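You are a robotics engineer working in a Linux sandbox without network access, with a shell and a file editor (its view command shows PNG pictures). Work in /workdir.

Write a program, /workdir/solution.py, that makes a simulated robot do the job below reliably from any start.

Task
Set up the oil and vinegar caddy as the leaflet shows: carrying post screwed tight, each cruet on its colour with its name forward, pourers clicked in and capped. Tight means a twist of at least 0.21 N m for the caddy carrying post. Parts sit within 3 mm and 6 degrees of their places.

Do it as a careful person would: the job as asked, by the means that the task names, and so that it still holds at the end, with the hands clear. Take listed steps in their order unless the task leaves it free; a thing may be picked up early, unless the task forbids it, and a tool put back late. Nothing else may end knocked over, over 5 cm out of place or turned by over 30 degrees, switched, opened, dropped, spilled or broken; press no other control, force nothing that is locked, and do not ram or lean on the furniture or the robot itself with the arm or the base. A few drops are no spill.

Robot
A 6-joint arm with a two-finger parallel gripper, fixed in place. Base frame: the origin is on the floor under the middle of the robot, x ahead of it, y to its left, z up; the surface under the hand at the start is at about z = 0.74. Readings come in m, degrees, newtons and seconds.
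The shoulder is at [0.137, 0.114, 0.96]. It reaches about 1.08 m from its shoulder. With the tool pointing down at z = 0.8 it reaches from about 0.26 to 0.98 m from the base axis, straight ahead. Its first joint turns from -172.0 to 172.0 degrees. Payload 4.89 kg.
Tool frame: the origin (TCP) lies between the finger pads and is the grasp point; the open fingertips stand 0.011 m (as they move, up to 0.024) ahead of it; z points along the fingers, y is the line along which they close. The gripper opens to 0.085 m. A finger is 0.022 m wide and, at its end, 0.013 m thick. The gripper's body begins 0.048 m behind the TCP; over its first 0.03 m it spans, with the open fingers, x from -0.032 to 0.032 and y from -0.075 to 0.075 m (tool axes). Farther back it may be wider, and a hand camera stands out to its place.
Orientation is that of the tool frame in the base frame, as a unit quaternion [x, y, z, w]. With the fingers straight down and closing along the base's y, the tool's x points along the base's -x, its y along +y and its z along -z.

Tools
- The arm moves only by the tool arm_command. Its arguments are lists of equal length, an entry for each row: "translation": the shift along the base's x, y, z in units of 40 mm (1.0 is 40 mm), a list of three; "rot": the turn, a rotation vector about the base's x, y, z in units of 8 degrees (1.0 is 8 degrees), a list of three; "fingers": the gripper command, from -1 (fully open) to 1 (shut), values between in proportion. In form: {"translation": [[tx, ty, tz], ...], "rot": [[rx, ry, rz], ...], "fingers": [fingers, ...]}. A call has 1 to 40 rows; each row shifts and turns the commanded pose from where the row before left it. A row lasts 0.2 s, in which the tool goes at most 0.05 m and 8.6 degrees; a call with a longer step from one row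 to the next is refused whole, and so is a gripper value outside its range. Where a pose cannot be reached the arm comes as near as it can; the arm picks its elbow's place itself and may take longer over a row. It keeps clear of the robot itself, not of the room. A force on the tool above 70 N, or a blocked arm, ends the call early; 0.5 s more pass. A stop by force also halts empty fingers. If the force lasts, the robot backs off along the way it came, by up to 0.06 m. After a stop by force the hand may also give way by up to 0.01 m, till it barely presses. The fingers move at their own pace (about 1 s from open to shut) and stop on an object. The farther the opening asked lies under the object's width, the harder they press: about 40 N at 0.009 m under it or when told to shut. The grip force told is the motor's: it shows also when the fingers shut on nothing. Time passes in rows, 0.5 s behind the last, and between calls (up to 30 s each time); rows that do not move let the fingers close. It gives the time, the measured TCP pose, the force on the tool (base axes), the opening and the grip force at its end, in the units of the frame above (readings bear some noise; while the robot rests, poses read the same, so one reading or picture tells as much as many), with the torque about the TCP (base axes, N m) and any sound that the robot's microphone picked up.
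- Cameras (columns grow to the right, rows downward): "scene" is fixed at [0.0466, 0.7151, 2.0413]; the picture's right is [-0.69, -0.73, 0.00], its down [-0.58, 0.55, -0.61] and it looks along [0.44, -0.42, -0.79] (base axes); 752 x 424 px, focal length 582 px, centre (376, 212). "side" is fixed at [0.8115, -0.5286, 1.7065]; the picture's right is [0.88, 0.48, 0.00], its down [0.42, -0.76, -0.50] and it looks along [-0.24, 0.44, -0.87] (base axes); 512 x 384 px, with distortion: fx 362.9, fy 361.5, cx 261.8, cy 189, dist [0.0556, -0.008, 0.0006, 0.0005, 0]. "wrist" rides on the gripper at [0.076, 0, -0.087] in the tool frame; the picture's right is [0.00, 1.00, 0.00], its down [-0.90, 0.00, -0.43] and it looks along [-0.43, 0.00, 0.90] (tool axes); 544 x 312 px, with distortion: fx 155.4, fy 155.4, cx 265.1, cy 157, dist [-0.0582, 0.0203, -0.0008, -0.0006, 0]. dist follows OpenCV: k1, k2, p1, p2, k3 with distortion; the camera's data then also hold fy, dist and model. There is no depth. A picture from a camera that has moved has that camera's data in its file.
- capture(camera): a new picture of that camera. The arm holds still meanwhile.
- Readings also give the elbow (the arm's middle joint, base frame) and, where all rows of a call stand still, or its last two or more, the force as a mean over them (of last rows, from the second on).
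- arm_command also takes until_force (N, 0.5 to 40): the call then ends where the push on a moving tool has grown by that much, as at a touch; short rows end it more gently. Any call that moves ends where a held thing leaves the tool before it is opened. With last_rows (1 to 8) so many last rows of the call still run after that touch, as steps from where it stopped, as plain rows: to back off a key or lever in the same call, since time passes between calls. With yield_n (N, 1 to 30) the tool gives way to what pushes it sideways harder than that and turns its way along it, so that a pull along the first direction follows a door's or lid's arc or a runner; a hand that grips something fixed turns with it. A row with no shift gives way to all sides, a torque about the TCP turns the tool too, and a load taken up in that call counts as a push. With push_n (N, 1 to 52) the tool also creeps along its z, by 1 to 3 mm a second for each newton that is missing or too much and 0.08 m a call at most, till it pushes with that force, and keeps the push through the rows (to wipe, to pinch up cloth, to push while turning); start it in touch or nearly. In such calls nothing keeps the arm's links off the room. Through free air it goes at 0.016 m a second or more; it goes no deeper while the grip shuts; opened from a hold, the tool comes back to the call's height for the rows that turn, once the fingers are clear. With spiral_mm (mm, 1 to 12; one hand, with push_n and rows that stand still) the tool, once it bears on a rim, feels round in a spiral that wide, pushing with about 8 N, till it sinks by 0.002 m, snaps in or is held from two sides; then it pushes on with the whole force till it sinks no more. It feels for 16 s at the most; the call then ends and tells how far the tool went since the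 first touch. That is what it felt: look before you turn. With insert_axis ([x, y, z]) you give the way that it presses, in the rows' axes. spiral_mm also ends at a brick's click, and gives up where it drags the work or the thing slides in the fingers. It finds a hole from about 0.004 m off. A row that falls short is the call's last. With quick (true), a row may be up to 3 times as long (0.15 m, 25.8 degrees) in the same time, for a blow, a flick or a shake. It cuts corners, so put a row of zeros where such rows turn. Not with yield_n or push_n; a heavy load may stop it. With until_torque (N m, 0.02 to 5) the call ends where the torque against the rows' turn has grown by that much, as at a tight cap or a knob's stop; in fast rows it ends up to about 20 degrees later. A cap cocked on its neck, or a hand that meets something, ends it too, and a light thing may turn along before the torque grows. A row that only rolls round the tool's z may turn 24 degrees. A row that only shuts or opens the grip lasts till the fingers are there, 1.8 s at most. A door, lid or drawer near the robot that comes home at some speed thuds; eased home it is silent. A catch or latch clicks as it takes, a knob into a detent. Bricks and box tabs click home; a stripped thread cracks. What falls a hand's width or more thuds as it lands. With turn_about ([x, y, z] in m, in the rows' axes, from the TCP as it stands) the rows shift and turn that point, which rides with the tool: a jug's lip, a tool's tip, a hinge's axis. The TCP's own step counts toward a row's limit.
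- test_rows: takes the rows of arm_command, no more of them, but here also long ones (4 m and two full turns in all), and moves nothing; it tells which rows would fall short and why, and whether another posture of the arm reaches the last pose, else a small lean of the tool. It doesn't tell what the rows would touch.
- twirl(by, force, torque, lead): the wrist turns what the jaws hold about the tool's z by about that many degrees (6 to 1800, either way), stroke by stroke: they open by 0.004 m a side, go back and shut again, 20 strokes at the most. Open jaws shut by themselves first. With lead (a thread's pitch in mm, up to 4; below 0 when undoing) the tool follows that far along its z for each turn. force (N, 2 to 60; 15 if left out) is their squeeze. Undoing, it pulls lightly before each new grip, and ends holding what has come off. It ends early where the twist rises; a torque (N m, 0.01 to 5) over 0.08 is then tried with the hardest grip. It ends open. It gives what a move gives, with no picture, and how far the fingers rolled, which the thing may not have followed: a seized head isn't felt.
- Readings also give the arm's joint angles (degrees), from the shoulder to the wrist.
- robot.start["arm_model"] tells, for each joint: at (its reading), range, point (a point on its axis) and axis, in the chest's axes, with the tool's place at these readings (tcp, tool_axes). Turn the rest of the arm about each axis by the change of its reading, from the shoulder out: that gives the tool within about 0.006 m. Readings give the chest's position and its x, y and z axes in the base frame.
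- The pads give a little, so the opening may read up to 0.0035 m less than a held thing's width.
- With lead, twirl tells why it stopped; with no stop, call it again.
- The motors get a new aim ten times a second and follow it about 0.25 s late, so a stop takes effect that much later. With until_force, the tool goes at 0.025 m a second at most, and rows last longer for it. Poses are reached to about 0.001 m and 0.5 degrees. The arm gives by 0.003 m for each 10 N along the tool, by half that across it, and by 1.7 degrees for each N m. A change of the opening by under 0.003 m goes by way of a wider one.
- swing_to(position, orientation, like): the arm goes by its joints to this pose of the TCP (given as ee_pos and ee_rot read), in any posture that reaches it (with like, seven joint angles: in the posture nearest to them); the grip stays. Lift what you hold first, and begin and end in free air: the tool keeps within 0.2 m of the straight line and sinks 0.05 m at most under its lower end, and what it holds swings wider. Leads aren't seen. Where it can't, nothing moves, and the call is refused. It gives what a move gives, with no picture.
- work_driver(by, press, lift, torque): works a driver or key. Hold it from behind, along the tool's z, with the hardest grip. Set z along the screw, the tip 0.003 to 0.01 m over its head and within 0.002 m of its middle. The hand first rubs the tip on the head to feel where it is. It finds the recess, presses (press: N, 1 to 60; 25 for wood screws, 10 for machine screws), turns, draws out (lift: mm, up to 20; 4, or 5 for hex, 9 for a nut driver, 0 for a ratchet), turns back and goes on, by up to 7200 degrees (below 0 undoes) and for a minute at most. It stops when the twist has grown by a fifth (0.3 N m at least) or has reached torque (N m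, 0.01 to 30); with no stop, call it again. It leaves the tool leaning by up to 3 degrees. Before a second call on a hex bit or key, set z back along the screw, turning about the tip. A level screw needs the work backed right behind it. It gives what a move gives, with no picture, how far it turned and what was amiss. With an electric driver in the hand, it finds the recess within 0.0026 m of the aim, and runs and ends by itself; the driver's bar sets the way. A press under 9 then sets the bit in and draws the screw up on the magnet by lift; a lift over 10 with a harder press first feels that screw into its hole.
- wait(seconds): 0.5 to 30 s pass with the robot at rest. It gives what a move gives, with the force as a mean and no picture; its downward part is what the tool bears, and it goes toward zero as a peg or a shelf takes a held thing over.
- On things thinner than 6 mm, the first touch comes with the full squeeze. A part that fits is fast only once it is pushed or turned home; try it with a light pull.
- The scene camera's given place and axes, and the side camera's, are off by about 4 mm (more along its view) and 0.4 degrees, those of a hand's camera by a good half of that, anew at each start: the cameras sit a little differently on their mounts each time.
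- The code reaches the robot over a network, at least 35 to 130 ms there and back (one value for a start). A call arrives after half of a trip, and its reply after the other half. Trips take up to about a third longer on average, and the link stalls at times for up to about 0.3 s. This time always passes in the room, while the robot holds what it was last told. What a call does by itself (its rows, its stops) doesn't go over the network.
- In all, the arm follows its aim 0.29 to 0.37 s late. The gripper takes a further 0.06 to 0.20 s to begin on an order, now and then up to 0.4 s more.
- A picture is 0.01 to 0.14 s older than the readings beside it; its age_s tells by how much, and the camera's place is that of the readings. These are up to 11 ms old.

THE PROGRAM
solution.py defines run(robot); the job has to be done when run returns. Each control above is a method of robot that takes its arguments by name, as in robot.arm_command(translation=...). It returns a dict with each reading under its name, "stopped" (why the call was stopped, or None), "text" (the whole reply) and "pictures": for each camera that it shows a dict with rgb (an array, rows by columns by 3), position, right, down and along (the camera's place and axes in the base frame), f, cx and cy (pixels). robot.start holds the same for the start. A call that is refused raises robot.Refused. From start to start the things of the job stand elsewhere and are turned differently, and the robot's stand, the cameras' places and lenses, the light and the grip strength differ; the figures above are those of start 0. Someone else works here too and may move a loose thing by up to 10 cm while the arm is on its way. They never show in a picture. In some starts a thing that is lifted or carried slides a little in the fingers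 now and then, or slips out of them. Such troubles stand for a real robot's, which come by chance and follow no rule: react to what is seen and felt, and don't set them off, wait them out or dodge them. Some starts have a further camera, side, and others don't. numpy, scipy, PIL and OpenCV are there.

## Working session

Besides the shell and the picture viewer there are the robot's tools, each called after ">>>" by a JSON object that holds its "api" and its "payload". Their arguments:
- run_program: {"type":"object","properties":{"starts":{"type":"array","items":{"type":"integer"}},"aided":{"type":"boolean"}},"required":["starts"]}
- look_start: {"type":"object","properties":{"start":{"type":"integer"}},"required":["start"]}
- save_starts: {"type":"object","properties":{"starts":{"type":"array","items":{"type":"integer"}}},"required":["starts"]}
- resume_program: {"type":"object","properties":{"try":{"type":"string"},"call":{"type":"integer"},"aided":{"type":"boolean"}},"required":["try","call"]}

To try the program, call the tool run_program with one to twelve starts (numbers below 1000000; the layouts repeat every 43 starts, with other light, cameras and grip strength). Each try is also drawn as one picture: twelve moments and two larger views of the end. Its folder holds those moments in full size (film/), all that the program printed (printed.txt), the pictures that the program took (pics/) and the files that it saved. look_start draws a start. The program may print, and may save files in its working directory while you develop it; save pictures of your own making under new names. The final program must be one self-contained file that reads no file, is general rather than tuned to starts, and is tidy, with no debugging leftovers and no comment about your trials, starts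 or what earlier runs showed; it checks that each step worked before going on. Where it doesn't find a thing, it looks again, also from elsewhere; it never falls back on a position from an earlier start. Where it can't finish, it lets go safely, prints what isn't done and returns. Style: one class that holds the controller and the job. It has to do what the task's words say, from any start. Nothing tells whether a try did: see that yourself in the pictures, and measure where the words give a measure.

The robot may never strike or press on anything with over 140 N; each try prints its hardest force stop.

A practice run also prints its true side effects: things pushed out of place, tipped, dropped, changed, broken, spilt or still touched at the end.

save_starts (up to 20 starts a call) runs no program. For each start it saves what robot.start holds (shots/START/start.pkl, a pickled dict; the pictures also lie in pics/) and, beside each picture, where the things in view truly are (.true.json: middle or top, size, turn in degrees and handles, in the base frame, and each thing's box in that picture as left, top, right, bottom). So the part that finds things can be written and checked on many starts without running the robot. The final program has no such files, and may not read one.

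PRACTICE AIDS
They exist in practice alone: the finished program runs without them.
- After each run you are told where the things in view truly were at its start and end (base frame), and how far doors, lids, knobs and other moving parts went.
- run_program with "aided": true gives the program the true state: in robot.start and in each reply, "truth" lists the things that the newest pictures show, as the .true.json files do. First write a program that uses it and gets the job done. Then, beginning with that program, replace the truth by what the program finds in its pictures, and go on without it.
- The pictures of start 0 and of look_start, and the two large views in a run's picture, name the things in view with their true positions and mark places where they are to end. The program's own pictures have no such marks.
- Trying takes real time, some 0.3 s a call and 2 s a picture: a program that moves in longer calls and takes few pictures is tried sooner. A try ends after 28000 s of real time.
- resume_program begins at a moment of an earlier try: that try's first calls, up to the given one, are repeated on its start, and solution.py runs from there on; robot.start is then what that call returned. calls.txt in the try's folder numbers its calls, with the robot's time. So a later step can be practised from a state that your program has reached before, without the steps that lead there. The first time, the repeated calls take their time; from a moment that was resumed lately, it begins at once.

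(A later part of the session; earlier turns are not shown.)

```bash
cd /workdir && cat src/b_vision.py
```

```text
def make_view(picture, eye_error=np.zeros(6)):
    """A picture freed of distortion, with its camera."""
    lens = np.array([[picture["f"], 0, picture["cx"]], [0, picture.get("fy", picture["f"]), picture["cy"]],
                     [0, 0, 1]])
    rows, columns = picture["rgb"].shape[:2]
    across, down = cv2.initUndistortRectifyMap(lens, np.array(picture.get("dist", np.zeros(5)), float), None,
                                               lens, (columns, rows), cv2.CV_32FC1)
    free = (across > 1) & (across < columns - 2) & (down > 1) & (down < rows - 2)
    free[[0, -1]] = free[:, [0, -1]] = False
    axes = Rotation.from_matrix([picture["right"], picture["down"], picture["along"]]).as_matrix()
    view = SimpleNamespace(rgb=cv2.remap(np.ascontiguousarray(picture["rgb"]), across, down, cv2.INTER_CUBIC),
                           lens=lens, free=free.astype(np.uint8), axes=axes, eye=np.array(picture["position"], float))
    remount(view, eye_error)
    return view


def remount(view, error):
    """Shifts and turns a view's camera by an error given in the camera's own axes."""
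    view.eye = view.eye + error[:3] @ view.axes
    view.axes = Rotation.from_rotvec(error[3:]).as_matrix().T @ view.axes


def project(view, points):
    rays = (points - view.eye) @ (view.lens @ view.axes).T
    return np.where(rays[..., 2:] > 0.01, rays[..., :2] / np.maximum(rays[..., 2:], 0.01), -1e4)


def sample(image, pixels):
    grid = np.ascontiguousarray(pixels, np.float32).reshape(-1, pixels.shape[-2], 2)
    values = cv2.remap(image, grid, None, cv2.INTER_LINEAR)
    return values.reshape(pixels.shape[:-1] + image.shape[2:]).astype(np.float32)


def cover(view, items, grow=0):
    """The mask of the pixels that these things take up."""
    mask = np.zeros_like(view.free)
    for item in items:
        for body in item.solids:
            corners = world(item, body.corners)
            pixels = project(view, corners)
            if pixels.min() == -1e4:
                pixels = project(view, skin(SimpleNamespace(corners=corners), 0.02))
                pixels = pixels[pixels[:, 0] > -1e4]
            if len(pixels) > 2:
                cv2.fillConvexPoly(mask, cv2.convexHull(np.int32(np.round(pixels * 4))), 1, shift=2)
    return cv2.dilate(mask, np.ones((2 * grow + 1,) * 2, np.uint8))


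def log_colour(rgb):
    """log red/green, log green/blue and log brightness."""
    logs = np.log(rgb.astype(np.float32) + 6)
    return logs[..., 0] - logs[..., 1], logs[..., 1] - logs[..., 2], logs[..., 1]


def paint_tones(red, yellow):
    tones = {}
    for name, (a, b) in PAINTS.items():
        strength = (red * a + yellow * b) / (a * a + b * b)
        aside = abs(red * b - yellow * a) / (a * a + b * b)
        tones[name] = ramp(strength, 0.4, 0.6) * ramp(aside / np.maximum(strength, 0.1), 0.5, 0.3)
    return tones


def add_tones(view, wood):
    """Says for each pixel how well it fits each tone. Colours count against the table top nearby."""
    red, yellow, light = (channel - level for channel, level in zip(log_colour(view.rgb), map(float, wood)))
    hue = red - 0.42 * yellow
    table = ramp(abs(hue), 0.06, 0.035) * ramp(abs(yellow), 0.2, 0.15) * ramp(light, -1.1, -0.8)
    sure = cv2.erode(np.float32(cv2.blur(table, (3, 3)) > 0.6) * view.free, np.ones((3, 3)))
    sums = cv2.resize(np.dstack([(red + yellow) * sure, light * sure, sure]), None, fx=0.25, fy=0.25,
                      interpolation=cv2.INTER_AREA)
    sums = cv2.GaussianBlur(sums, (0, 0), 2.5) + 0.03 * cv2.GaussianBlur(sums, (0, 0), 12)
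    nearby = cv2.resize(sums[..., :2] / (sums[..., 2:] + 1e-3), view.free.shape[::-1])
    warmth, shine = red + yellow - nearby[..., 0], light - nearby[..., 1]
    tones = paint_tones(red + 0.17, yellow + 0.26)
    dark = ramp(shine, -0.3, -0.7) * ramp(warmth, 0.05, -0.1) * (1 - tones["blue"])
    pale = ramp(warmth, -0.06, -0.24) * ramp(np.hypot(red + 0.17, yellow + 0.27), 0.36, 0.24)
    brown = ramp(hue, 0.035, 0.08) * ramp(yellow, -0.22, -0.12) * (1 - tones["red"])
    tones.update(table=table, dark=dark, steel=pale * (1 - dark), grey=np.maximum(pale, dark), brown=brown,
                 white=pale * ramp(shine - 0.5 * warmth, 0.0, 0.3))
    view.tones = {name: np.uint8(tone * 255) for name, tone in tones.items()}
    view.level = float(np.exp(wood[2] + np.median(nearby[..., 1])))


def plan_grid(centre, half_size, step):
    offsets = np.arange(-half_size, half_size + step / 2, step)
    xs, ys = np.meshgrid(offsets, offsets)
    return centre + np.dstack([xs, ys, np.zeros_like(xs)])


def mosaic(views, grid, images, masks=None):
    """The mean of the views' tone images on a grid of points, and how many views see each point."""
    total = seen = 0
    for index, view in enumerate(views):
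        mask = view.free if masks is None else masks[index]
        values = sample(np.dstack([images[index] * mask, mask * 255]), project(view, grid)) / 255
        total, seen = total + values[..., 0], seen + values[..., 1]
    return total / (seen + 0.05), seen


def best_match(grid, layers, yaws, radius=0.25):
    """Slides and turns weighted patches over mosaics. Returns the best score, its place and its yaw.

    A layer is a mosaic with a function that gives the weight of the points (x, y), in mm."""
    step = grid[0, 1, 0] - grid[0, 0, 0]
    offsets = plan_grid(np.zeros(3), step * round(radius / step), step) / MM
    best = (-np.inf, None, None)
    for yaw in yaws:
        x, y, _ = np.moveaxis(offsets @ turn(UP, yaw), -1, 0)
        score = sum(cv2.filter2D(np.float32(image), -1, np.float32(weights(x, y)), borderType=cv2.BORDER_CONSTANT)
                    for image, weights in layers)
        index = np.unravel_index(score.argmax(), score.shape)
        best = max(best, (score[index], grid[index], yaw), key=lambda match: match[0])
    return best


def contrast(inside, around):
    return inside / inside.sum() - (around & ~inside) / max((around & ~inside).sum(), 1)


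def outline(view, item):
    """Points on the edges that a thing shows to a camera, with the edges' normals in the picture."""
    if item.kind not in ROUND:
        points, tangents, depths = edges_of(item.kind)
        wall_shows = (np.cross(tangents, UP) * (local(item, view.eye) - points)).sum(1) > 0
        points = world(item, points - np.outer(depths * wall_shows, UP))
        along = unit(project(view, points + tangents @ item.rot.T * MM) - project(view, points))
        return points, along[:, ::-1] * [1, -1]
    hulls = []
    for body in item.solids:
        corners = world(item, body.corners)
        pixels = project(view, corners)
        if pixels.min() == -1e4:
            return np.zeros((0, 3)), np.zeros((0, 2))
        order = cv2.convexHull(np.float32(pixels), returnPoints=False)[:, 0]
        along = unit(np.roll(pixels[order], -1, axis=0) - pixels[order])
        hulls.append((corners[order], pixels[order], along[:, ::-1] * [1, -1]))
    points, normals = [], []
    for index, (corners, pixels, outward) in enumerate(hulls):
        if ROUND[item.kind][index][4] is None:
            continue
        side, share = subdivide(pixels, 1.5)
        ring = between(corners, side, share)
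        outside = project(view, ring) + 0.7 * outward[side]
        shows = np.ones(len(ring), bool)
        for other, (_, rim, facing) in enumerate(hulls):
            mirror_below = ROUND[item.kind][other][4] is None and other < index
            if other != index and not mirror_below:
                shows &= (outside @ facing.T - (rim * facing).sum(1)).max(1) > 0
        points.append(ring[shows])
        normals.append(outward[side][shows])
    return np.concatenate(points), np.concatenate(normals)


def edge_profiles(view, points, normals, offsets):
    """How fast the colour changes along each normal, and which profiles lie in the free picture."""
    pixels = project(view, points)[:, None] + normals[:, None] * offsets[None, :, None]
    mix = np.float32([[0.3, 0.4, 0.3], [2.2, -2.2, 0], [0, 2.2, -2.2]]) / view.level
    colours = sample(cv2.transform(np.float32(view.rgb), mix), pixels)
    strength = np.linalg.norm(np.gradient(colours, offsets, axis=1), axis=2)
    return strength, sample(view.free, pixels).min(1) > 0.5


def align(items, views, others, slack, reach=6.0):
    """Moves a rigid group of things till its outlines lie on the edges in the views.

    slack holds the expected errors of its shift (3), its turn (3) and, if given, the camera's
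    mount (6). Returns the share of the outline that found an edge, and the mount's correction."""
    slack = np.r_[slack, np.zeros(12 - len(slack))]
    moved, support = np.zeros(12), 0.0
    for span in (reach, 4.0, 3.0):
        offsets = np.arange(-span, span + 0.1, 0.5)
        centre = middle_of(items[0])
        rows, strengths = [np.zeros((0, 12))], [np.zeros((0, len(offsets)))]
        for item in items:
            screens = obstacles([other for other in others + items if other is not item]).planes
            for view in views:
                points, normals = outline(view, item)
                if not len(points):
                    continue
                strength, usable = edge_profiles(view, points, normals, offsets)
                usable[usable] = ~hidden(screens, view.eye, points[usable])
                points, normals = points[usable], normals[usable]
                camera = view.lens @ view.axes
                across = (normals * project(view, points)).sum(1)
                push = (normals @ camera[:2] - np.outer(across, camera[2])) / ((points - view.eye) @ camera[2])[:, None]
                rows.append(np.c_[push, np.cross(points - centre, push), -push @ view.axes.T,
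                                  -np.cross(points - view.eye, push) @ view.axes.T] * slack)
                strengths.append(strength[usable])
        rows, strengths = np.concatenate(rows), np.concatenate(strengths)
        if len(rows) < 15:
            return 0.0, moved[6:] * slack[6:]
        step = np.zeros(12)
        for width in np.geomspace(span / 2, 0.9, 10):
            window = np.exp(-0.5 * ((offsets - (rows @ step)[:, None]) / width) ** 2)
            pull = strengths ** 2 * window
            weight = pull.sum(1) / (pull.sum(1) + 0.07 ** 2 * window.sum(1) + 1e-9)
            target = pull @ offsets / (pull.sum(1) + 1e-12)
            weighted = rows.T * weight / (1 + (target - rows @ step) ** 2 / width ** 2) / 2
            step = np.linalg.solve(weighted @ rows + np.eye(12), weighted @ target - moved)
        gaps = abs(offsets - (rows @ step)[:, None])
        peak = np.where(gaps < 0.8, strengths, 0).max(1)
        support = np.mean((peak > 0.05) & (peak >= 0.95 * np.where(gaps < 2, strengths, 0).max(1)))
        moved += step
        step *= slack
        rot = Rotation.from_rotvec(step[3:6]).as_matrix()
        for item in items:
            item.pos, item.rot = centre + step[:3] + rot @ (item.pos - centre), rot @ item.rot
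        for view in views:
            remount(view, step[6:])
    return support, moved[6:] * slack[6:]


def likeness(views, masks, kind, colour, feet, rots):
    """For each pose of a round part: how much of it the views show in its tones, from -1 to 1."""
    total = 0.0
    names = [colour if tone == "own" else tone for tone, _, _ in probes_of(kind)]
    for name, (_, points, area) in zip(names, probes_of(kind)):
        places = feet[:, None] + points @ rots.transpose(0, 2, 1)
        evidence = seen = 0.0
        for view, mask in zip(views, masks):
            pixels = project(view, places)
            known = sample(mask, pixels)
            fit = np.max([sample(view.tones[other], pixels) * (1 if other == name else 0.6) for other in set(names)], 0)
            evidence = evidence + known * (fit / 127.5 - 1)
            seen = seen + known
        total = total + area * (evidence / (seen + 0.3)).mean(1)
    return total / outline_area(kind)


def outline_area(kind):
    return sum(area for _, _, area in probes_of(kind))


def resting_poses(kind, params, floor):
    """Feet and frames for rows of (middle x, middle y, height over the floor, heading, tilt)."""
    rots = Rotation.from_euler("yz", params[:, [4, 3]], degrees=True).as_matrix()
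    heights, radii = np.reshape([(h0, r0, h1, r1) for h0, h1, r0, r1, _ in ROUND[kind]], (-1, 2)).T * MM
    axes = rots[:, :, 2]
    lowest = (np.outer(axes[:, 2], heights) - np.outer(np.hypot(axes[:, 0], axes[:, 1]), radii)).min(1)
    return np.c_[params[:, :2] - axes[:, :2] * length_of(kind) / 2, floor + params[:, 2] - lowest], rots


def best_pose(views, masks, kind, colour, seed, floor, lying):
    """The standing or lying pose near a seed point in which a part fits the views best."""
    random = np.random.default_rng(0)
    length, radius = length_of(kind), max(section[2] for section in ROUND[kind]) * MM
    lift = max(seed[2] - floor - radius, 0) if lying else 0
    if lying:
        params = np.array([[*(seed + shift * length * turn(UP, yaw)[:, 0])[:2], lift, yaw, 90]
                           for yaw in range(0, 360, 15) for shift in (-0.25, 0, 0.25)])
        spread = np.array([0.07 * length + 2 * MM] * 2 + [4 * MM, 9, 7])
    else:
        params = np.array([[*seed[:2] + [dx, dy], lift, 0, 0] for dx, dy in product((-radius / 2, 0, radius / 2), repeat=2)])
        spread = np.array([radius / 3, radius / 3, 3 * MM, 0, 0])
    for scale in (1, 0.8, 0.55, 0.4, 0.25, 0.15, 0):
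        scores = likeness(views, masks, kind, colour, *resting_poses(kind, params, floor))
        scores -= 6 * np.minimum(params[:, 2], 0.01)
        order = np.argsort(-scores)[:4]
        if not scale or scores[order[0]] < (-0.25 if scale == 1 else 0.1 - 0.3 * scale):
            break
        children = np.repeat(params[order], 12 if lying else 6, axis=0)
        params = np.r_[params[order], children + scale * spread * random.normal(size=children.shape)]
        params[:, 2] = np.maximum(params[:, 2], 0)
    feet, rots = resting_poses(kind, params[order[:1]], floor)
    part = thing(kind, feet[0], rots[0], colour)
    part.likeness = scores[order[0]]
    return part


def ink_profiles(view, cruet, others):
    """How much ink each line of print shows every 2 degrees round a cruet, and how well the view sees it."""
    angles = np.radians(np.arange(180) * 2 + 1)
    outward = np.c_[np.cos(angles), np.sin(angles), np.zeros(180)] @ cruet.rot.T
    surface = cruet.pos + outward * ROUND["cruet"][0][2] * MM
    screens = obstacles(others).planes
    colours, clear = [], np.ones(180, bool)
    for low, high in LINES + BLANKS:
        points = surface + np.linspace(low, high, 6)[:, None, None] * MM * cruet.rot[:, 2]
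        pixels = project(view, points)
        colours.append(sample(view.rgb, pixels).mean(0))
        clear &= (sample(view.free, pixels).min(0) > 0.5) & ~hidden(screens, view.eye, points[3])
    rays = view.eye - (surface + 0.06 * cruet.rot[:, 2])
    facing = (unit(flat(rays)) * outward).sum(1)
    weight = clear * ramp(facing, 0.35, 0.8) * (unit(rays) * outward).sum(1) * (0.2 / np.linalg.norm(rays, axis=1)) ** 2
    lines, (above, below) = np.array(colours[:2]), colours[2:]
    blank = np.array([0.65 * above + 0.35 * below, 0.25 * above + 0.75 * below])
    paleness = [(strip.min(1) + 5) / (strip.max(1) + 5) for strip in (above, below)]
    weight = weight * ramp(abs(paleness[0] - paleness[1]), 0.45, 0.2) * ramp(np.minimum(*paleness), 0.9, 0.75)
    if cruet.colour == "yellow":
        ink = (blank - lines)[..., :2].sum(-1) / (0.22 * blank[..., :2].sum(-1) + 5)
    else:
        ink = (lines.min(-1) - blank.min(-1)) / (1.3 * blank.max(-1) - blank.min(-1) + 5)
    return np.clip(ink, -0.2, 1), weight


def read_name(cruet, views, others):
    """Turns a standing cruet's frame so that its name faces its -y. Returns how well both ends were seen."""
    aside = abs(np.arange(180) * 2 + 1 - 270)
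    pattern = np.array([0.55 * ramp(aside, span + 3, span - 3) for span in SPANS[cruet.colour]])
    turned = np.array([np.roll(pattern, shift, axis=1) for shift in range(180)])
    match, energy, seen = np.zeros((3, 180))
    for view in views:
        ink, weight = ink_profiles(view, cruet, others)
        match += (turned * ink * weight).sum((1, 2))
        energy += (turned ** 2 * weight).sum((1, 2))
        seen += weight
    best = np.argmax(match - 0.3 * energy - 0.01 * np.array([seen[line[0] > 0].sum() for line in turned]))
    near = (best + np.arange(-6, 7)) % 180
    scores = np.maximum(match[near], 0) / np.sqrt(energy[near] + 1e-6)
    peak = int(np.clip(scores.argmax(), 1, 11))
    before, top, after = scores[peak - 1:peak + 2]
    shift = near[peak] + np.clip((before - after) / min(2 * (before - 2 * top + after), -1e-9), -1, 1)
    cruet.rot = cruet.rot @ turn(UP, 2 * shift)
    ends = seen[(best + np.array([115, 155])) % 180].min()
    return ends * (match[best] > 0.3 * energy[best])
```

```bash
cd /workdir && cat src/c_arm.py
```

```text
class Caddy:
    """The controller and the job. A step that doesn't work raises RuntimeError and is tried afresh."""

    def __init__(self, robot):
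        self.robot = robot
        self.note(robot.start)
        self.pos, self.rot = self.seen_pos, self.seen_rot
        self.opening = OPEN
        self.floor = TABLE_HEIGHT
        self.eye_error = np.zeros(6)
        self.wood = self.base = self.table = self.held = self.in_hand = None
        self.fixtures, self.loose, self.mounted, self.survey_views = [], [], [], []
        model = robot.start["arm_model"]
        points, axes = np.array(model["point"]), np.array(model["axis"])
        links = np.diff(points[[1, 3, 4]], axis=0)
        self.upper_arm, self.forearm = np.linalg.norm(np.cross(links, axes[1]), axis=1)
        self.side = (points[5] - points[0]) @ axes[1]
        self.wrist = abs((points[6] - points[5]) @ axes[5])
        self.hand_length = (model["tcp"] - points[5]) @ axes[6]
        self.shoulder = robot.start["chest position"] + np.r_[points[0, :2], points[1, 2]]

    # ---- The arm ----

    def note(self, reply):
        self.reply = reply
        self.seen_pos = np.array(reply["ee_pos"], float)
        self.seen_rot = Rotation.from_quat(reply["ee_rot"]).as_matrix()

    def posture(self, pos, rot):
        """For tool poses: how far the arm overreaches, the last joint's angle, and points on the outer links."""
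        wrist = pos - self.hand_length * rot[..., 2] - self.shoulder
        swing = np.arctan2(wrist[..., 1], wrist[..., 0]) - np.arcsin(
            self.side / np.maximum(np.linalg.norm(wrist[..., :2], axis=-1), self.side))
        normal = np.stack([-np.sin(swing), np.cos(swing), np.zeros_like(swing)], axis=-1)
        knuckle = wrist + self.wrist * unit(np.cross(normal, rot[..., 2]))
        arm_end = knuckle - self.side * normal
        excess = np.linalg.norm(arm_end, axis=-1) - (self.upper_arm + self.forearm - 0.012)
        roll = np.arctan2((np.cross(normal, rot[..., 1]) * rot[..., 2]).sum(-1), (normal * rot[..., 1]).sum(-1))
        return excess, np.degrees(roll), self.shoulder + np.stack([wrist, knuckle, arm_end], axis=-2)

    def within_reach(self, pos, rot):
        """The positions, drawn toward the shoulder as far as the arm needs."""
        for _ in range(4):
            excess = np.maximum(self.posture(pos, rot)[0] + 0.001, 0)
            pos = pos - unit(flat(pos - self.shoulder)) * 1.1 * excess[..., None]
        return pos

    def can_reach(self, pos, rot):
        excess, roll, _ = self.posture(pos, rot)
        return (excess < 0) & (abs(roll) < 166) & (np.linalg.norm(pos[..., :2] - self.shoulder[:2], axis=-1) > 0.26)

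    def clearance(self, scene, pos, rot, opening, limit, load=None):
        """The gap between the obstacles and the hand, its load and the wrist, up to a limit."""
        points = hand_of(round(opening / MM))[1]
        if load is not None:
            points = np.r_[points, world(load, skin_of(load.kind))]
        return min(distance(scene, points @ rot.T + pos, limit),
                   distance(scene, self.posture(pos, rot)[2], limit + 0.065) - 0.065)

    def send(self, positions, rotations, **options):
        """Runs through poses, one to a row. Returns whether a force or twist that was asked for ended it.

        self.pos and self.rot estimate the arm's aim; they lean toward the readings, as the rows drift."""
        for first in range(0, len(positions), 40):
            places = np.r_[[self.pos], positions[first:first + 40]]
            frames = np.r_[[self.rot], rotations[first:first + 40]]
            shifts = np.diff(places, axis=0)
            self.note(self.robot.arm_command(
                translation=(shifts / 0.04).tolist(),
                rot=(rotvec(frames[1:] @ frames[:-1].transpose(0, 2, 1)) / 8).tolist(),
                fingers=[1 - 2 * self.opening / OPEN] * len(shifts), **options))
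            self.pos, self.rot = places[-1], frames[-1]
            stop = self.reply["stopped"] or ""
            fell_short = "out of reach" in self.reply["text"]
            if stop or fell_short or "push_n" in options:
                self.pos, self.rot = self.seen_pos, self.seen_rot
            elif shifts.any():
                trust = 0.7 if abs(shifts).max() < 0.0035 else 0.4
                self.pos = self.pos + trust * (self.seen_pos - self.pos)
                self.rot = turn(rotvec(self.seen_rot @ self.rot.T), 0.4) @ self.rot
            if stop and not fell_short and "until_force" in options:
                way = unit(places[-1] - places[0])
                self.pos, self.rot = places[0] + way * ((self.seen_pos - places[0]) @ way), frames[-1]
            if self.held and ("left the tool" in stop or self.reply["gripper_width"] < self.held_width - 0.005):
                raise RuntimeError(f"the {self.held.kind} slipped out of the fingers")
            if fell_short or "passed its limit" in stop or (stop and not options):
                raise RuntimeError(f"the arm stopped short ({stop or 'out of reach'})")
            if stop:
                return True
        return False

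    def stay(self, rows=1, **options):
        return self.send([self.pos] * rows, [self.rot] * rows, **options)

    @staticmethod
    def sweep(start, end, twist, step):
        """Poses from one pose to another: a turn by twist about the vertical, blended with what remains."""
        rest = rotvec(turn(UP, -twist) @ end[1] @ start[1].T)
        rows = int(max(np.linalg.norm(end[0] - start[0]) / step, np.hypot(twist, np.linalg.norm(rest)) / 7.5)) + 1
        shares = np.arange(1, rows + 1)[:, None] / rows
        return start[0] + shares * (end[0] - start[0]), turn(shares * UP, twist) @ turn(shares * rest, 1) @ start[1]

    def glide(self, pos, rot=None, step=0.02, **options):
        """Goes straight to a pose nearby."""
        rot = self.rot if rot is None else rot
        twist = wrap(heading(rot[:, 1]) - heading(self.rot[:, 1]))
        positions, rotations = self.sweep((self.pos, self.rot), (pos, rot), twist, step)
        return self.send(self.within_reach(positions, rotations), rotations, **options)

    def route(self, pos, rot):
        """Rows that lead up, across over everything, and down to a pose; None if there is no such way."""
        things, above = obstacles(self.room()), obstacles(self.room() + self.clutter(self.fitted("rail", 0)))
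        twist = wrap(heading(rot[:, 1]) - heading(self.rot[:, 1]))
        opening = max(self.opening, self.reply["gripper_width"])
        for height in np.arange(max(self.pos[2], pos[2]), max(self.pos[2], 1.25) + MM, 0.015):
            corners = [(np.r_[place[:2], height], frame) for place, frame in ((self.pos, self.rot), (pos, rot))]
            for way in (twist, twist - 360 * np.sign(twist)):
                legs = [self.sweep((self.pos, self.rot), corners[0], 0, 0.03), self.sweep(*corners, way, 0.035),
                        self.sweep(corners[1], (pos, rot), 0, 0.03)]
                legs = [(self.within_reach(places, frames), frames) for places, frames in legs]
                rolls = self.posture(*legs[1])[1]
                if abs(rolls).max() > 173 or abs(np.diff(rolls, prepend=self.posture(*corners[0])[1])).max() > 60:
                    continue
                checks = [(above, 0.014, legs[1]), (above, 0.014, [rows[-1:] for rows in legs[0]]),
                          (things, 0.0, [rows[:-1] for rows in legs[2]])]
                if all(self.clearance(scene, place, frame, opening, 0.02, self.in_hand) > margin
                       for scene, margin, leg in checks for place, frame in zip(*leg)):
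                    return [np.concatenate([np.r_[leg[i], leg[i][-1:]] for leg in legs]) for i in (0, 1)]
        return None

    def travel(self, pos, rot):
        rows = self.route(pos, rot)
        if rows is None:
            raise RuntimeError("there is no clear way for the hand")
        self.send(*rows)

    def set_fingers(self, opening):
        self.opening = opening
        self.stay()

    # ---- Looking ----

    def clutter(self, tall=False):
        """The space over the table and the base in which something may stand that wasn't seen there."""
        top = self.floor + (CADDY_HEIGHT if tall else length_of("post"))
        stacks = [thing("stack", self.base.pos, self.base.rot)] if self.fitted("rail", 0) else []
        return [thing("clutter", [0.7, 0, top], turn(UP, 90))] + stacks

    def carried(self):
        """The held thing where it is now."""
        return thing(self.held.kind, self.seen_pos + self.seen_rot @ self.in_hand.pos, self.seen_rot @ self.in_hand.rot,
                     self.held.colour)

    def snap(self):
        view = make_view(self.robot.capture(camera="wrist")["pictures"]["wrist"], self.eye_error)
        hand = SimpleNamespace(solids=hand_of(round(self.reply["gripper_width"] / MM))[0], pos=self.seen_pos,
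                               rot=self.seen_rot)
        view.free &= ~cover(view, [hand], 3 if self.eye_error.any() else 8)
        if self.wood is not None:
            add_tones(view, self.wood)
        return view

    def look(self, points, eyes, yaw=None, yaw_slack=150.0):
        """Takes a picture of the points, from as near to one of the wished places as the arm can safely get."""
        points, eyes = np.atleast_2d(points), np.atleast_2d(eyes)
        yaw = heading(self.rot[:, 1]) - 90 if yaw is None else yaw
        index, turns, tilts, lifts = np.array(list(product(
            range(len(eyes)), range(-180, 180, 15), (0, 12, 25, 38), (0, 0.025, 0.05, 0.09, 0.14, 0.2)))).T
        wishes, rots = eyes[index.astype(int)], pointing(yaw + turns, tilts)
        places = self.within_reach(wishes + np.outer(lifts, UP) - rots @ CAMERA, rots)
        cameras = places + rots @ CAMERA
        rays = (points - cameras[:, None]) @ rots @ CAMERA_AXES.T
        across, down = np.moveaxis(rays[..., :2] / np.maximum(rays[..., 2:], 0.02), -1, 0)
        outside = np.maximum(abs(across) - 1.1, 0) + np.maximum(abs(down + 0.42) - 0.4, 0)
        others = [item for item in self.room() if distance(obstacles([item]), points, 0.01) > 0.002]
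        screened = np.array([hidden(obstacles(others).planes, eye, points).mean() for eye in eyes])
        cost = (np.linalg.norm(cameras - wishes, axis=1) / 0.03 + 15 * outside.mean(1) + abs(down.mean(1) + 0.35)
                + abs(turns) / yaw_slack + tilts / 50 + 5 * screened[index.astype(int)])
        scene = obstacles(self.room() + self.clutter())
        usable = self.can_reach(places, rots) & (places[:, 2] > self.floor + 0.15)
        for choice in np.flatnonzero(usable)[np.argsort(cost[usable])][:600]:
            if self.clearance(scene, places[choice], rots[choice], self.opening or 0.03, 0.02, self.in_hand) > 0.015:
                rows = self.route(places[choice], rots[choice])
                if rows is not None:
                    self.send(*rows)
                    return self.snap()
        raise RuntimeError("there is no place to look from")

    def look_round(self, item, count):
        """Pictures of a thing from straight above and then from sides that differ."""
        middle = middle_of(item)
        points = world(item, np.outer([0, 0.5, 1], UP) * length_of(item.kind))
        views = [self.look(points, np.r_[middle[:2], max(self.floor + 0.245, points[:, 2].max() + 0.13)])]
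        sides = np.r_[middle[:2], max(self.floor + 0.22, middle[2] + 0.14)] + circle(135, 0, count=12)
        while len(views) < count:
            apart = np.min([np.linalg.norm(flat(sides - view.eye), axis=1) for view in views], axis=0)
            views.append(self.look(points, sides[apart > min(0.12, 0.75 * apart.max())]))
        return views
```

```bash
cd /workdir && cat src/d_see.py
```

```text
    # ---- Finding things ----

    def caddy(self):
        return [self.base] + self.mounted if self.base else []

    def room(self, *left_out):
        """Everything known to stand about, but for the things named and the one in the hand."""
        return without(self.caddy() + self.loose + self.fixtures, self.held, *left_out)

    def on_table(self, points, margin=0.0):
        return (abs(local(self.table, points)[..., :2]) < np.array(TABLE) * MM / 2 - margin).all(-1)

    def find_base(self, views, centre, radius, step):
        """The base where the four coloured discs show, or None."""
        grid = plan_grid(np.r_[centre[:2], self.floor + FLAT["base"][2] * MM], radius, step)
        tones = [paint_tones(red - 0.05, yellow - 0.03) for red, yellow, _ in (log_colour(v.rgb) for v in views)]
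        layers = [(np.max([mosaic([view], grid, [np.uint8(tone[colour] * 255)])[0]
                           for view, tone in zip(views, tones)], axis=0),
                   lambda x, y, at=at: contrast(np.hypot(x - at, y) < 24, np.hypot(x - at, y) < 32))
                  for colour, at in DISCS.items()]
        score, place, yaw = best_match(grid, layers, range(0, 360, 5))
        return thing("base", [*place[:2], self.floor], turn(UP, yaw)) if score > 1.7 else None

    def learn_wood(self, views):
        """The table top's colour, from a strip round the base."""
        strip = np.concatenate([between(ring, *subdivide(ring, 5 * MM))
                                for ring in (rectangle(-200, 200, -60, 60, 0), rectangle(-230, 230, -75, 75, 0))])
        pixels = [(view, project(view, world(self.base, strip))) for view in views]
        red, yellow, light = log_colour(np.concatenate([sample(view.rgb, at)[sample(view.free, at) > 0.5]
                                                        for view, at in pixels]))
        hue = red - 0.42 * yellow
        wood = (light > np.percentile(light, 35)) & (yellow > 0.1)
        wood &= abs(hue - np.median(hue[wood])) < 0.03
        wood &= yellow >= np.percentile(yellow[wood], 65)
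        self.wood = np.array([np.median(channel[wood]) for channel in (red, yellow, light)])

    def find_table(self, views):
        """The table top round the base, with its y axis pointing away from the robot, and the wall behind it."""
        grid = plan_grid(self.base.pos, 0.85, 0.01)
        wood, _ = mosaic(views, grid, [view.tones["table"] for view in views])
        length, depth = TABLE
        ahead = heading(self.base.rot[:, 1] * np.sign(self.base.rot[:, 1] @ self.base.pos))

        def weights(x, y):
            return contrast((abs(x) < length / 2) & (abs(y) < depth / 2), (abs(x) < length / 2 + 40) & (abs(y) < depth / 2 + 40))

        _, place, yaw = best_match(grid, [(wood, weights)], ahead - 90 + np.arange(-40, 41, 2), 0.72)
        self.table = thing("table", place, turn(UP, yaw))
        align([self.table], views, [], [0.01, 0.01, 0, 0, 0, 0.03])
        return thing("wall", world(self.table, [0, depth / 2 * MM, 0]), self.table.rot)

    def find_flat(self, kind, views, others):
        """The leaflet, the holder or the loose rail, or None."""
        if kind == "leaflet":
            height, tone, yaws = 0, "table", heading(self.table.rot[:, 0]) + np.arange(-24, 25, 3)
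        else:
            height, tone = (CRADLE_HEIGHT * MM, "brown") if kind == "rail" else (0, "white")
            yaws = heading(self.table.rot[:, 0]) + np.arange(-90, 90, 4)

        def weights(x, y):
            if kind == "leaflet":
                return -contrast((abs(x) < LEAFLET[0]) & (y > 0) & (y < 60), (abs(x) < LEAFLET[0] + 20) & (abs(y - 15) < 45))
            length, width, _ = FLAT[kind]
            inside = (abs(x) < length / 2) & (abs(y) < width / 2)
            for at in DISCS.values() if kind == "rail" else ():
                inside &= np.hypot(x - at, y) > HOLE_RADIUS
            return contrast(inside, (abs(x) < length / 2 + 15) & (abs(y) < width / 2 + 15))

        top = self.floor + height + (FLAT[kind][2] * MM if kind in FLAT else 0)
        grid = plan_grid(np.r_[self.table.pos[:2], top], TABLE[0] * MM / 2 + 0.03, 5 * MM)
        masks = [view.free & ~cover(view, others, 1) for view in views]
        image, seen = mosaic(views, grid, [view.tones[tone] for view in views], masks)
        inside = self.on_table(grid, 0.005)
        image = (image - 0.5) * np.minimum(seen, 1) * inside if kind == "leaflet" else image * inside
        score, place, yaw = best_match(grid, [(image, weights)], yaws)
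        item = thing(kind, [*place[:2], self.floor + height], turn(UP, yaw))
        item.support, _ = align([item], views, others, [0.01, 0.01, 0, 0, 0, 0.05])
        item.likeness = score
        return item if score > 0.3 else None

    def ground_mask(self, view, others):
        """The pixels that show the table top or what lies on it, less the other things there."""
        rows, columns = view.free.shape
        across, down = np.meshgrid(np.arange(0.5, columns, 2), np.arange(0.5, rows, 2))
        rays = np.dstack([across, down, np.ones_like(down)]) @ np.linalg.inv(view.lens).T @ view.axes
        ground = view.eye + rays * ((self.floor - view.eye[2]) / np.minimum(rays[..., 2:], -1e-6))
        mask = cv2.resize(np.uint8(self.on_table(ground, 0.004)), (columns, rows), interpolation=cv2.INTER_NEAREST)
        return mask & view.free & ~cover(view, others, 1)

    def seeds(self, views, masks, grid, tones, heights, blur):
        """Places where the views agree that something of these tones is there, the surest first."""
        images = [np.max([view.tones[tone] for tone in tones], axis=0) for view in views]
        layers = []
        for height in heights:
            share, seen = mosaic(views, grid + height * MM * UP, images, masks)
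            layers.append(cv2.GaussianBlur(np.float32(share * seen / (seen + 0.3)), (0, 0), blur))
        best = np.max(layers, axis=0) * self.on_table(grid)
        peaks = (best > 0.3) & (best == cv2.dilate(best, np.ones((2 * round(1.5 * blur) + 3,) * 2)))
        points = (grid + np.take(heights, np.argmax(layers, axis=0))[..., None] * MM * UP)[peaks]
        return points[np.argsort(-best[peaks])]

    def refine(self, part, views, others):
        """Fits a round part's outline to the views; a standing part keeps its height."""
        slack = [0.004, 0.004, 0, 0, 0, 0] if is_standing(part) else [0.004, 0.004, 0.002, 0.08, 0.08, 0.15]
        part.support, _ = align([part], views, others, slack, 5)

    def explain(self, views, masks, others, seed, kinds, colour=None):
        """The part that best explains what the nearest views show at a seed point, or None."""
        showing = [(view, mask) for view, mask in zip(views, masks)
                   if sample(view.free, project(view, seed[None]))[0] > 0.5]
        showing.sort(key=lambda pair: np.linalg.norm(pair[0].eye - seed))
        if not showing:
            return None
        views, masks = zip(*showing[:6])
        parts = [best_pose(views, masks, kind, colour, seed, self.floor, lying)
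                 for kind in kinds for lying in (False, True)]
        bar = max(0.15, max(part.likeness for part in parts) - 0.35)
        parts = [part for part in parts if part.likeness > bar]
        for part in parts:
            if is_standing(part) and part.pos[2] < self.floor + 0.008:
                part.pos[2] = self.floor
            self.refine(part, views, others)
            part.likeness = likeness(views, masks, part.kind, colour, part.pos[None], part.rot[None])[0]
            part.merit = part.likeness + part.support + 0.1 * is_standing(part)
        return max((part for part in parts if part.likeness > 0.15 and part.merit > 0.75),
                   key=lambda part: part.merit, default=None)

    def find_parts(self, views, centre, radius, known, wanted):
        """Looks for the wanted round parts, a list of (kind, colour), round a place; the large ones first."""
        grid = plan_grid(np.r_[centre[:2], self.floor], radius, 3 * MM)
        screens = [item for item in known if item.kind not in ("base", "rail", "wall")]
        found = []
        for kind, colour in wanted:
            if kind == "cruet":
                masks = [view.free & ~cover(view, [self.base] + [item for item in screens if item.kind != "holder"]
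                                            + found) for view in views]
                seeds = self.seeds(views, masks, grid, [colour], [22, 50], 3)[:2]
                parts = [self.explain(views, masks, known + found, seed, [kind], colour) for seed in seeds]
                found += sorted(filter(None, parts), key=lambda part: -part.merit)[:1]
        studs = thing("studs", self.base.pos, self.base.rot)
        if ("post", None) in wanted:
            masks = [view.free & ~cover(view, [studs] + [item for item in screens if item.kind != "holder"] + found, 1)
                     for view in views]
            ground = [self.ground_mask(view, []) & mask for view, mask in zip(views, masks)]
            seeds = self.seeds(views, ground, grid, ["dark"], [8, 16, 24, 32, 44], 1)[:8]
            parts = [self.explain(views, masks, known + found, seed, ["post"]) for seed in seeds]
            found += sorted(filter(None, parts), key=lambda part: -part.merit)[:1]
        masks = [self.ground_mask(view, [studs] + screens + found) for view in views]
        left = [kind for kind, _ in wanted if kind in ("pillar", "pourer", "cap")]
        seeds = self.seeds(views, masks, grid, ["grey"], [10, 20, 30], 1)[:3 * len(left)] if left else []
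        offers = [(seed, self.explain(views, masks, known + found, seed, sorted(set(left)))) for seed in seeds]
        while left and (offers := [offer for offer in offers if offer[1]]):
            offers.sort(key=lambda offer: -offer[1].merit)
            part = offers[0][1]
            if part.kind in left:
                left.remove(part.kind)
                found.append(part)
                masks = [mask & ~cover(view, [part]) for view, mask in zip(views, masks)]
            for index, (seed, other) in enumerate(offers):
                if left and (other.kind not in left or np.linalg.norm(middle_of(other) - middle_of(part)) < 0.035):
                    offers[index] = seed, self.explain(views, masks, known + found, seed, sorted(set(left)))
        return found

    def get_bearings(self):
        """Finds the base and the table, and measures how the hand's camera sits on its mount."""
        views = [make_view(picture) for name, picture in self.robot.start["pictures"].items() if name != "wrist"]
        self.glide(np.r_[self.pos[:2], max(self.pos[2], self.floor + 0.33)])
        for bearing in (0, -35, 35, -70, 70, None):
            self.base = self.find_base(views, [0.45, 0], 0.66, 0.006) if views else None
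            if self.base:
                break
            if bearing is None:
                raise RuntimeError("the base is nowhere to be seen")
            self.travel(turn(UP, bearing) @ [0.48, 0, self.floor + 0.36], pointing(bearing, 15))
            views = [self.snap(), make_view(self.robot.capture(camera="scene")["pictures"]["scene"])]
        ahead = self.base.rot[:, 1] * np.sign(self.base.rot[:, 1] @ self.base.pos)
        yaw, views = heading(ahead), []
        for aside, tilt in ((-0.28, 20), (0, 20), (0, 0), (0.28, 20)):
            rot = pointing(yaw, tilt)
            self.travel(self.base.pos + aside * np.cross(UP, ahead) - 0.02 * ahead + 0.32 * UP, rot)
            views.append(self.snap())
        self.base = self.find_base(views, self.base.pos, 0.3, 0.004) or self.base
        self.learn_wood(views)
        for view in views:
            add_tones(view, self.wood)
        self.fixtures = [self.find_table(views)]
        self.fixtures += filter(None, [self.find_flat("leaflet", views, [self.base])])
        ends = world(self.base, np.array([[DISCS["green"], 0, 22], [DISCS["red"], 0, 22]]) * MM)
        for aside, back, height, turned in ((-0.03, 0.03, 0.25, 0), (0, 0.16, 0.21, 0), (0.1, 0, 0.25, 75),
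                                            (0, -0.06, 0.25, 150), (-0.1, 0, 0.25, -75)):
            eye = self.base.pos - aside * np.cross(UP, ahead) - back * ahead + height * UP
            views.append(self.look(ends, eye, yaw + turned, 20))
        align([self.base], views, [], [0.01, 0.01, 0, 0, 0, 0.05], 10)
        for reach in (7, 4):
            support, error = align([self.base], views, [], [0.005, 0.005, 0.003, 0, 0, 0.02] + [0.003] * 3 + [0.005] * 3, reach)
            self.eye_error = self.eye_error + error
        if support < 0.4:
            raise RuntimeError("the base doesn't fit its pictures")
        self.floor = self.base.pos[2]

    def survey(self, shift=0.0):
        """Looks over the whole table and notes afresh where everything stands."""
        self.opening, self.survey_views = OPEN, []
        views, yaw = self.survey_views, heading(self.table.rot[:, 1])
        for row, (middle, back, height) in enumerate(((-0.21, 0.02, 0.27), (-0.02, 0.07, 0.27), (0.17, 0.14, 0.26))):
            for along in (np.linspace(-0.5, 0.5, 7) + shift)[::1 if row % 2 else -1]:
                strip = world(self.table, [[along, middle - 0.09, 0], [along, middle + 0.09, 0]])
                views.append(self.look(strip, world(self.table, [along, middle - back, height]), yaw, 20))
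        self.fit_caddy(views, True)
        rail_loose = all(item.kind != "rail" for item in self.mounted)
        self.fixtures, self.loose = [self.find_table(views)], []
        for kind in ("leaflet", "holder") + ("rail",) * rail_loose:
            item = self.find_flat(kind, views, self.caddy() + self.fixtures[1:])
            (self.loose if kind == "rail" else self.fixtures).extend(filter(None, [item]))
        wanted = [(kind, colour if kind == "cruet" else None) for kind, colour, _ in STEPS if kind != "rail"]
        for item in self.mounted:
            if item.kind != "rail":
                wanted.remove((item.kind, item.colour if item.kind == "cruet" else None))
        self.loose += self.find_parts(views, self.table.pos, TABLE[0] * MM / 2 + 0.02, self.room(), wanted)

    def fit_caddy(self, views, search):
        """Fits the base and all that is on it to the views. Returns whether it was found."""
        caddy = self.caddy()
        poses = [(item.pos, item.rot) for item in caddy]
        others = self.loose if not self.held else [self.carried()] + without(self.loose, self.held)
        if align(caddy, views, others, [0.002, 0.002, 0, 0, 0, 0.01])[0] > 0.45:
            return True
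        for item, (pos, rot) in zip(caddy, poses):
            item.pos, item.rot = pos, rot
        found = search and self.find_base(views, self.base.pos, 0.3, 0.004)
        if not found:
            return False
        rot = found.rot @ self.base.rot.T
        for item in caddy[::-1]:
            item.pos, item.rot = found.pos + rot @ (item.pos - self.base.pos), rot @ item.rot
        align(caddy, views, others, [0.006, 0.006, 0, 0, 0, 0.05], 10)
        return self.fit_caddy(views, False)
```

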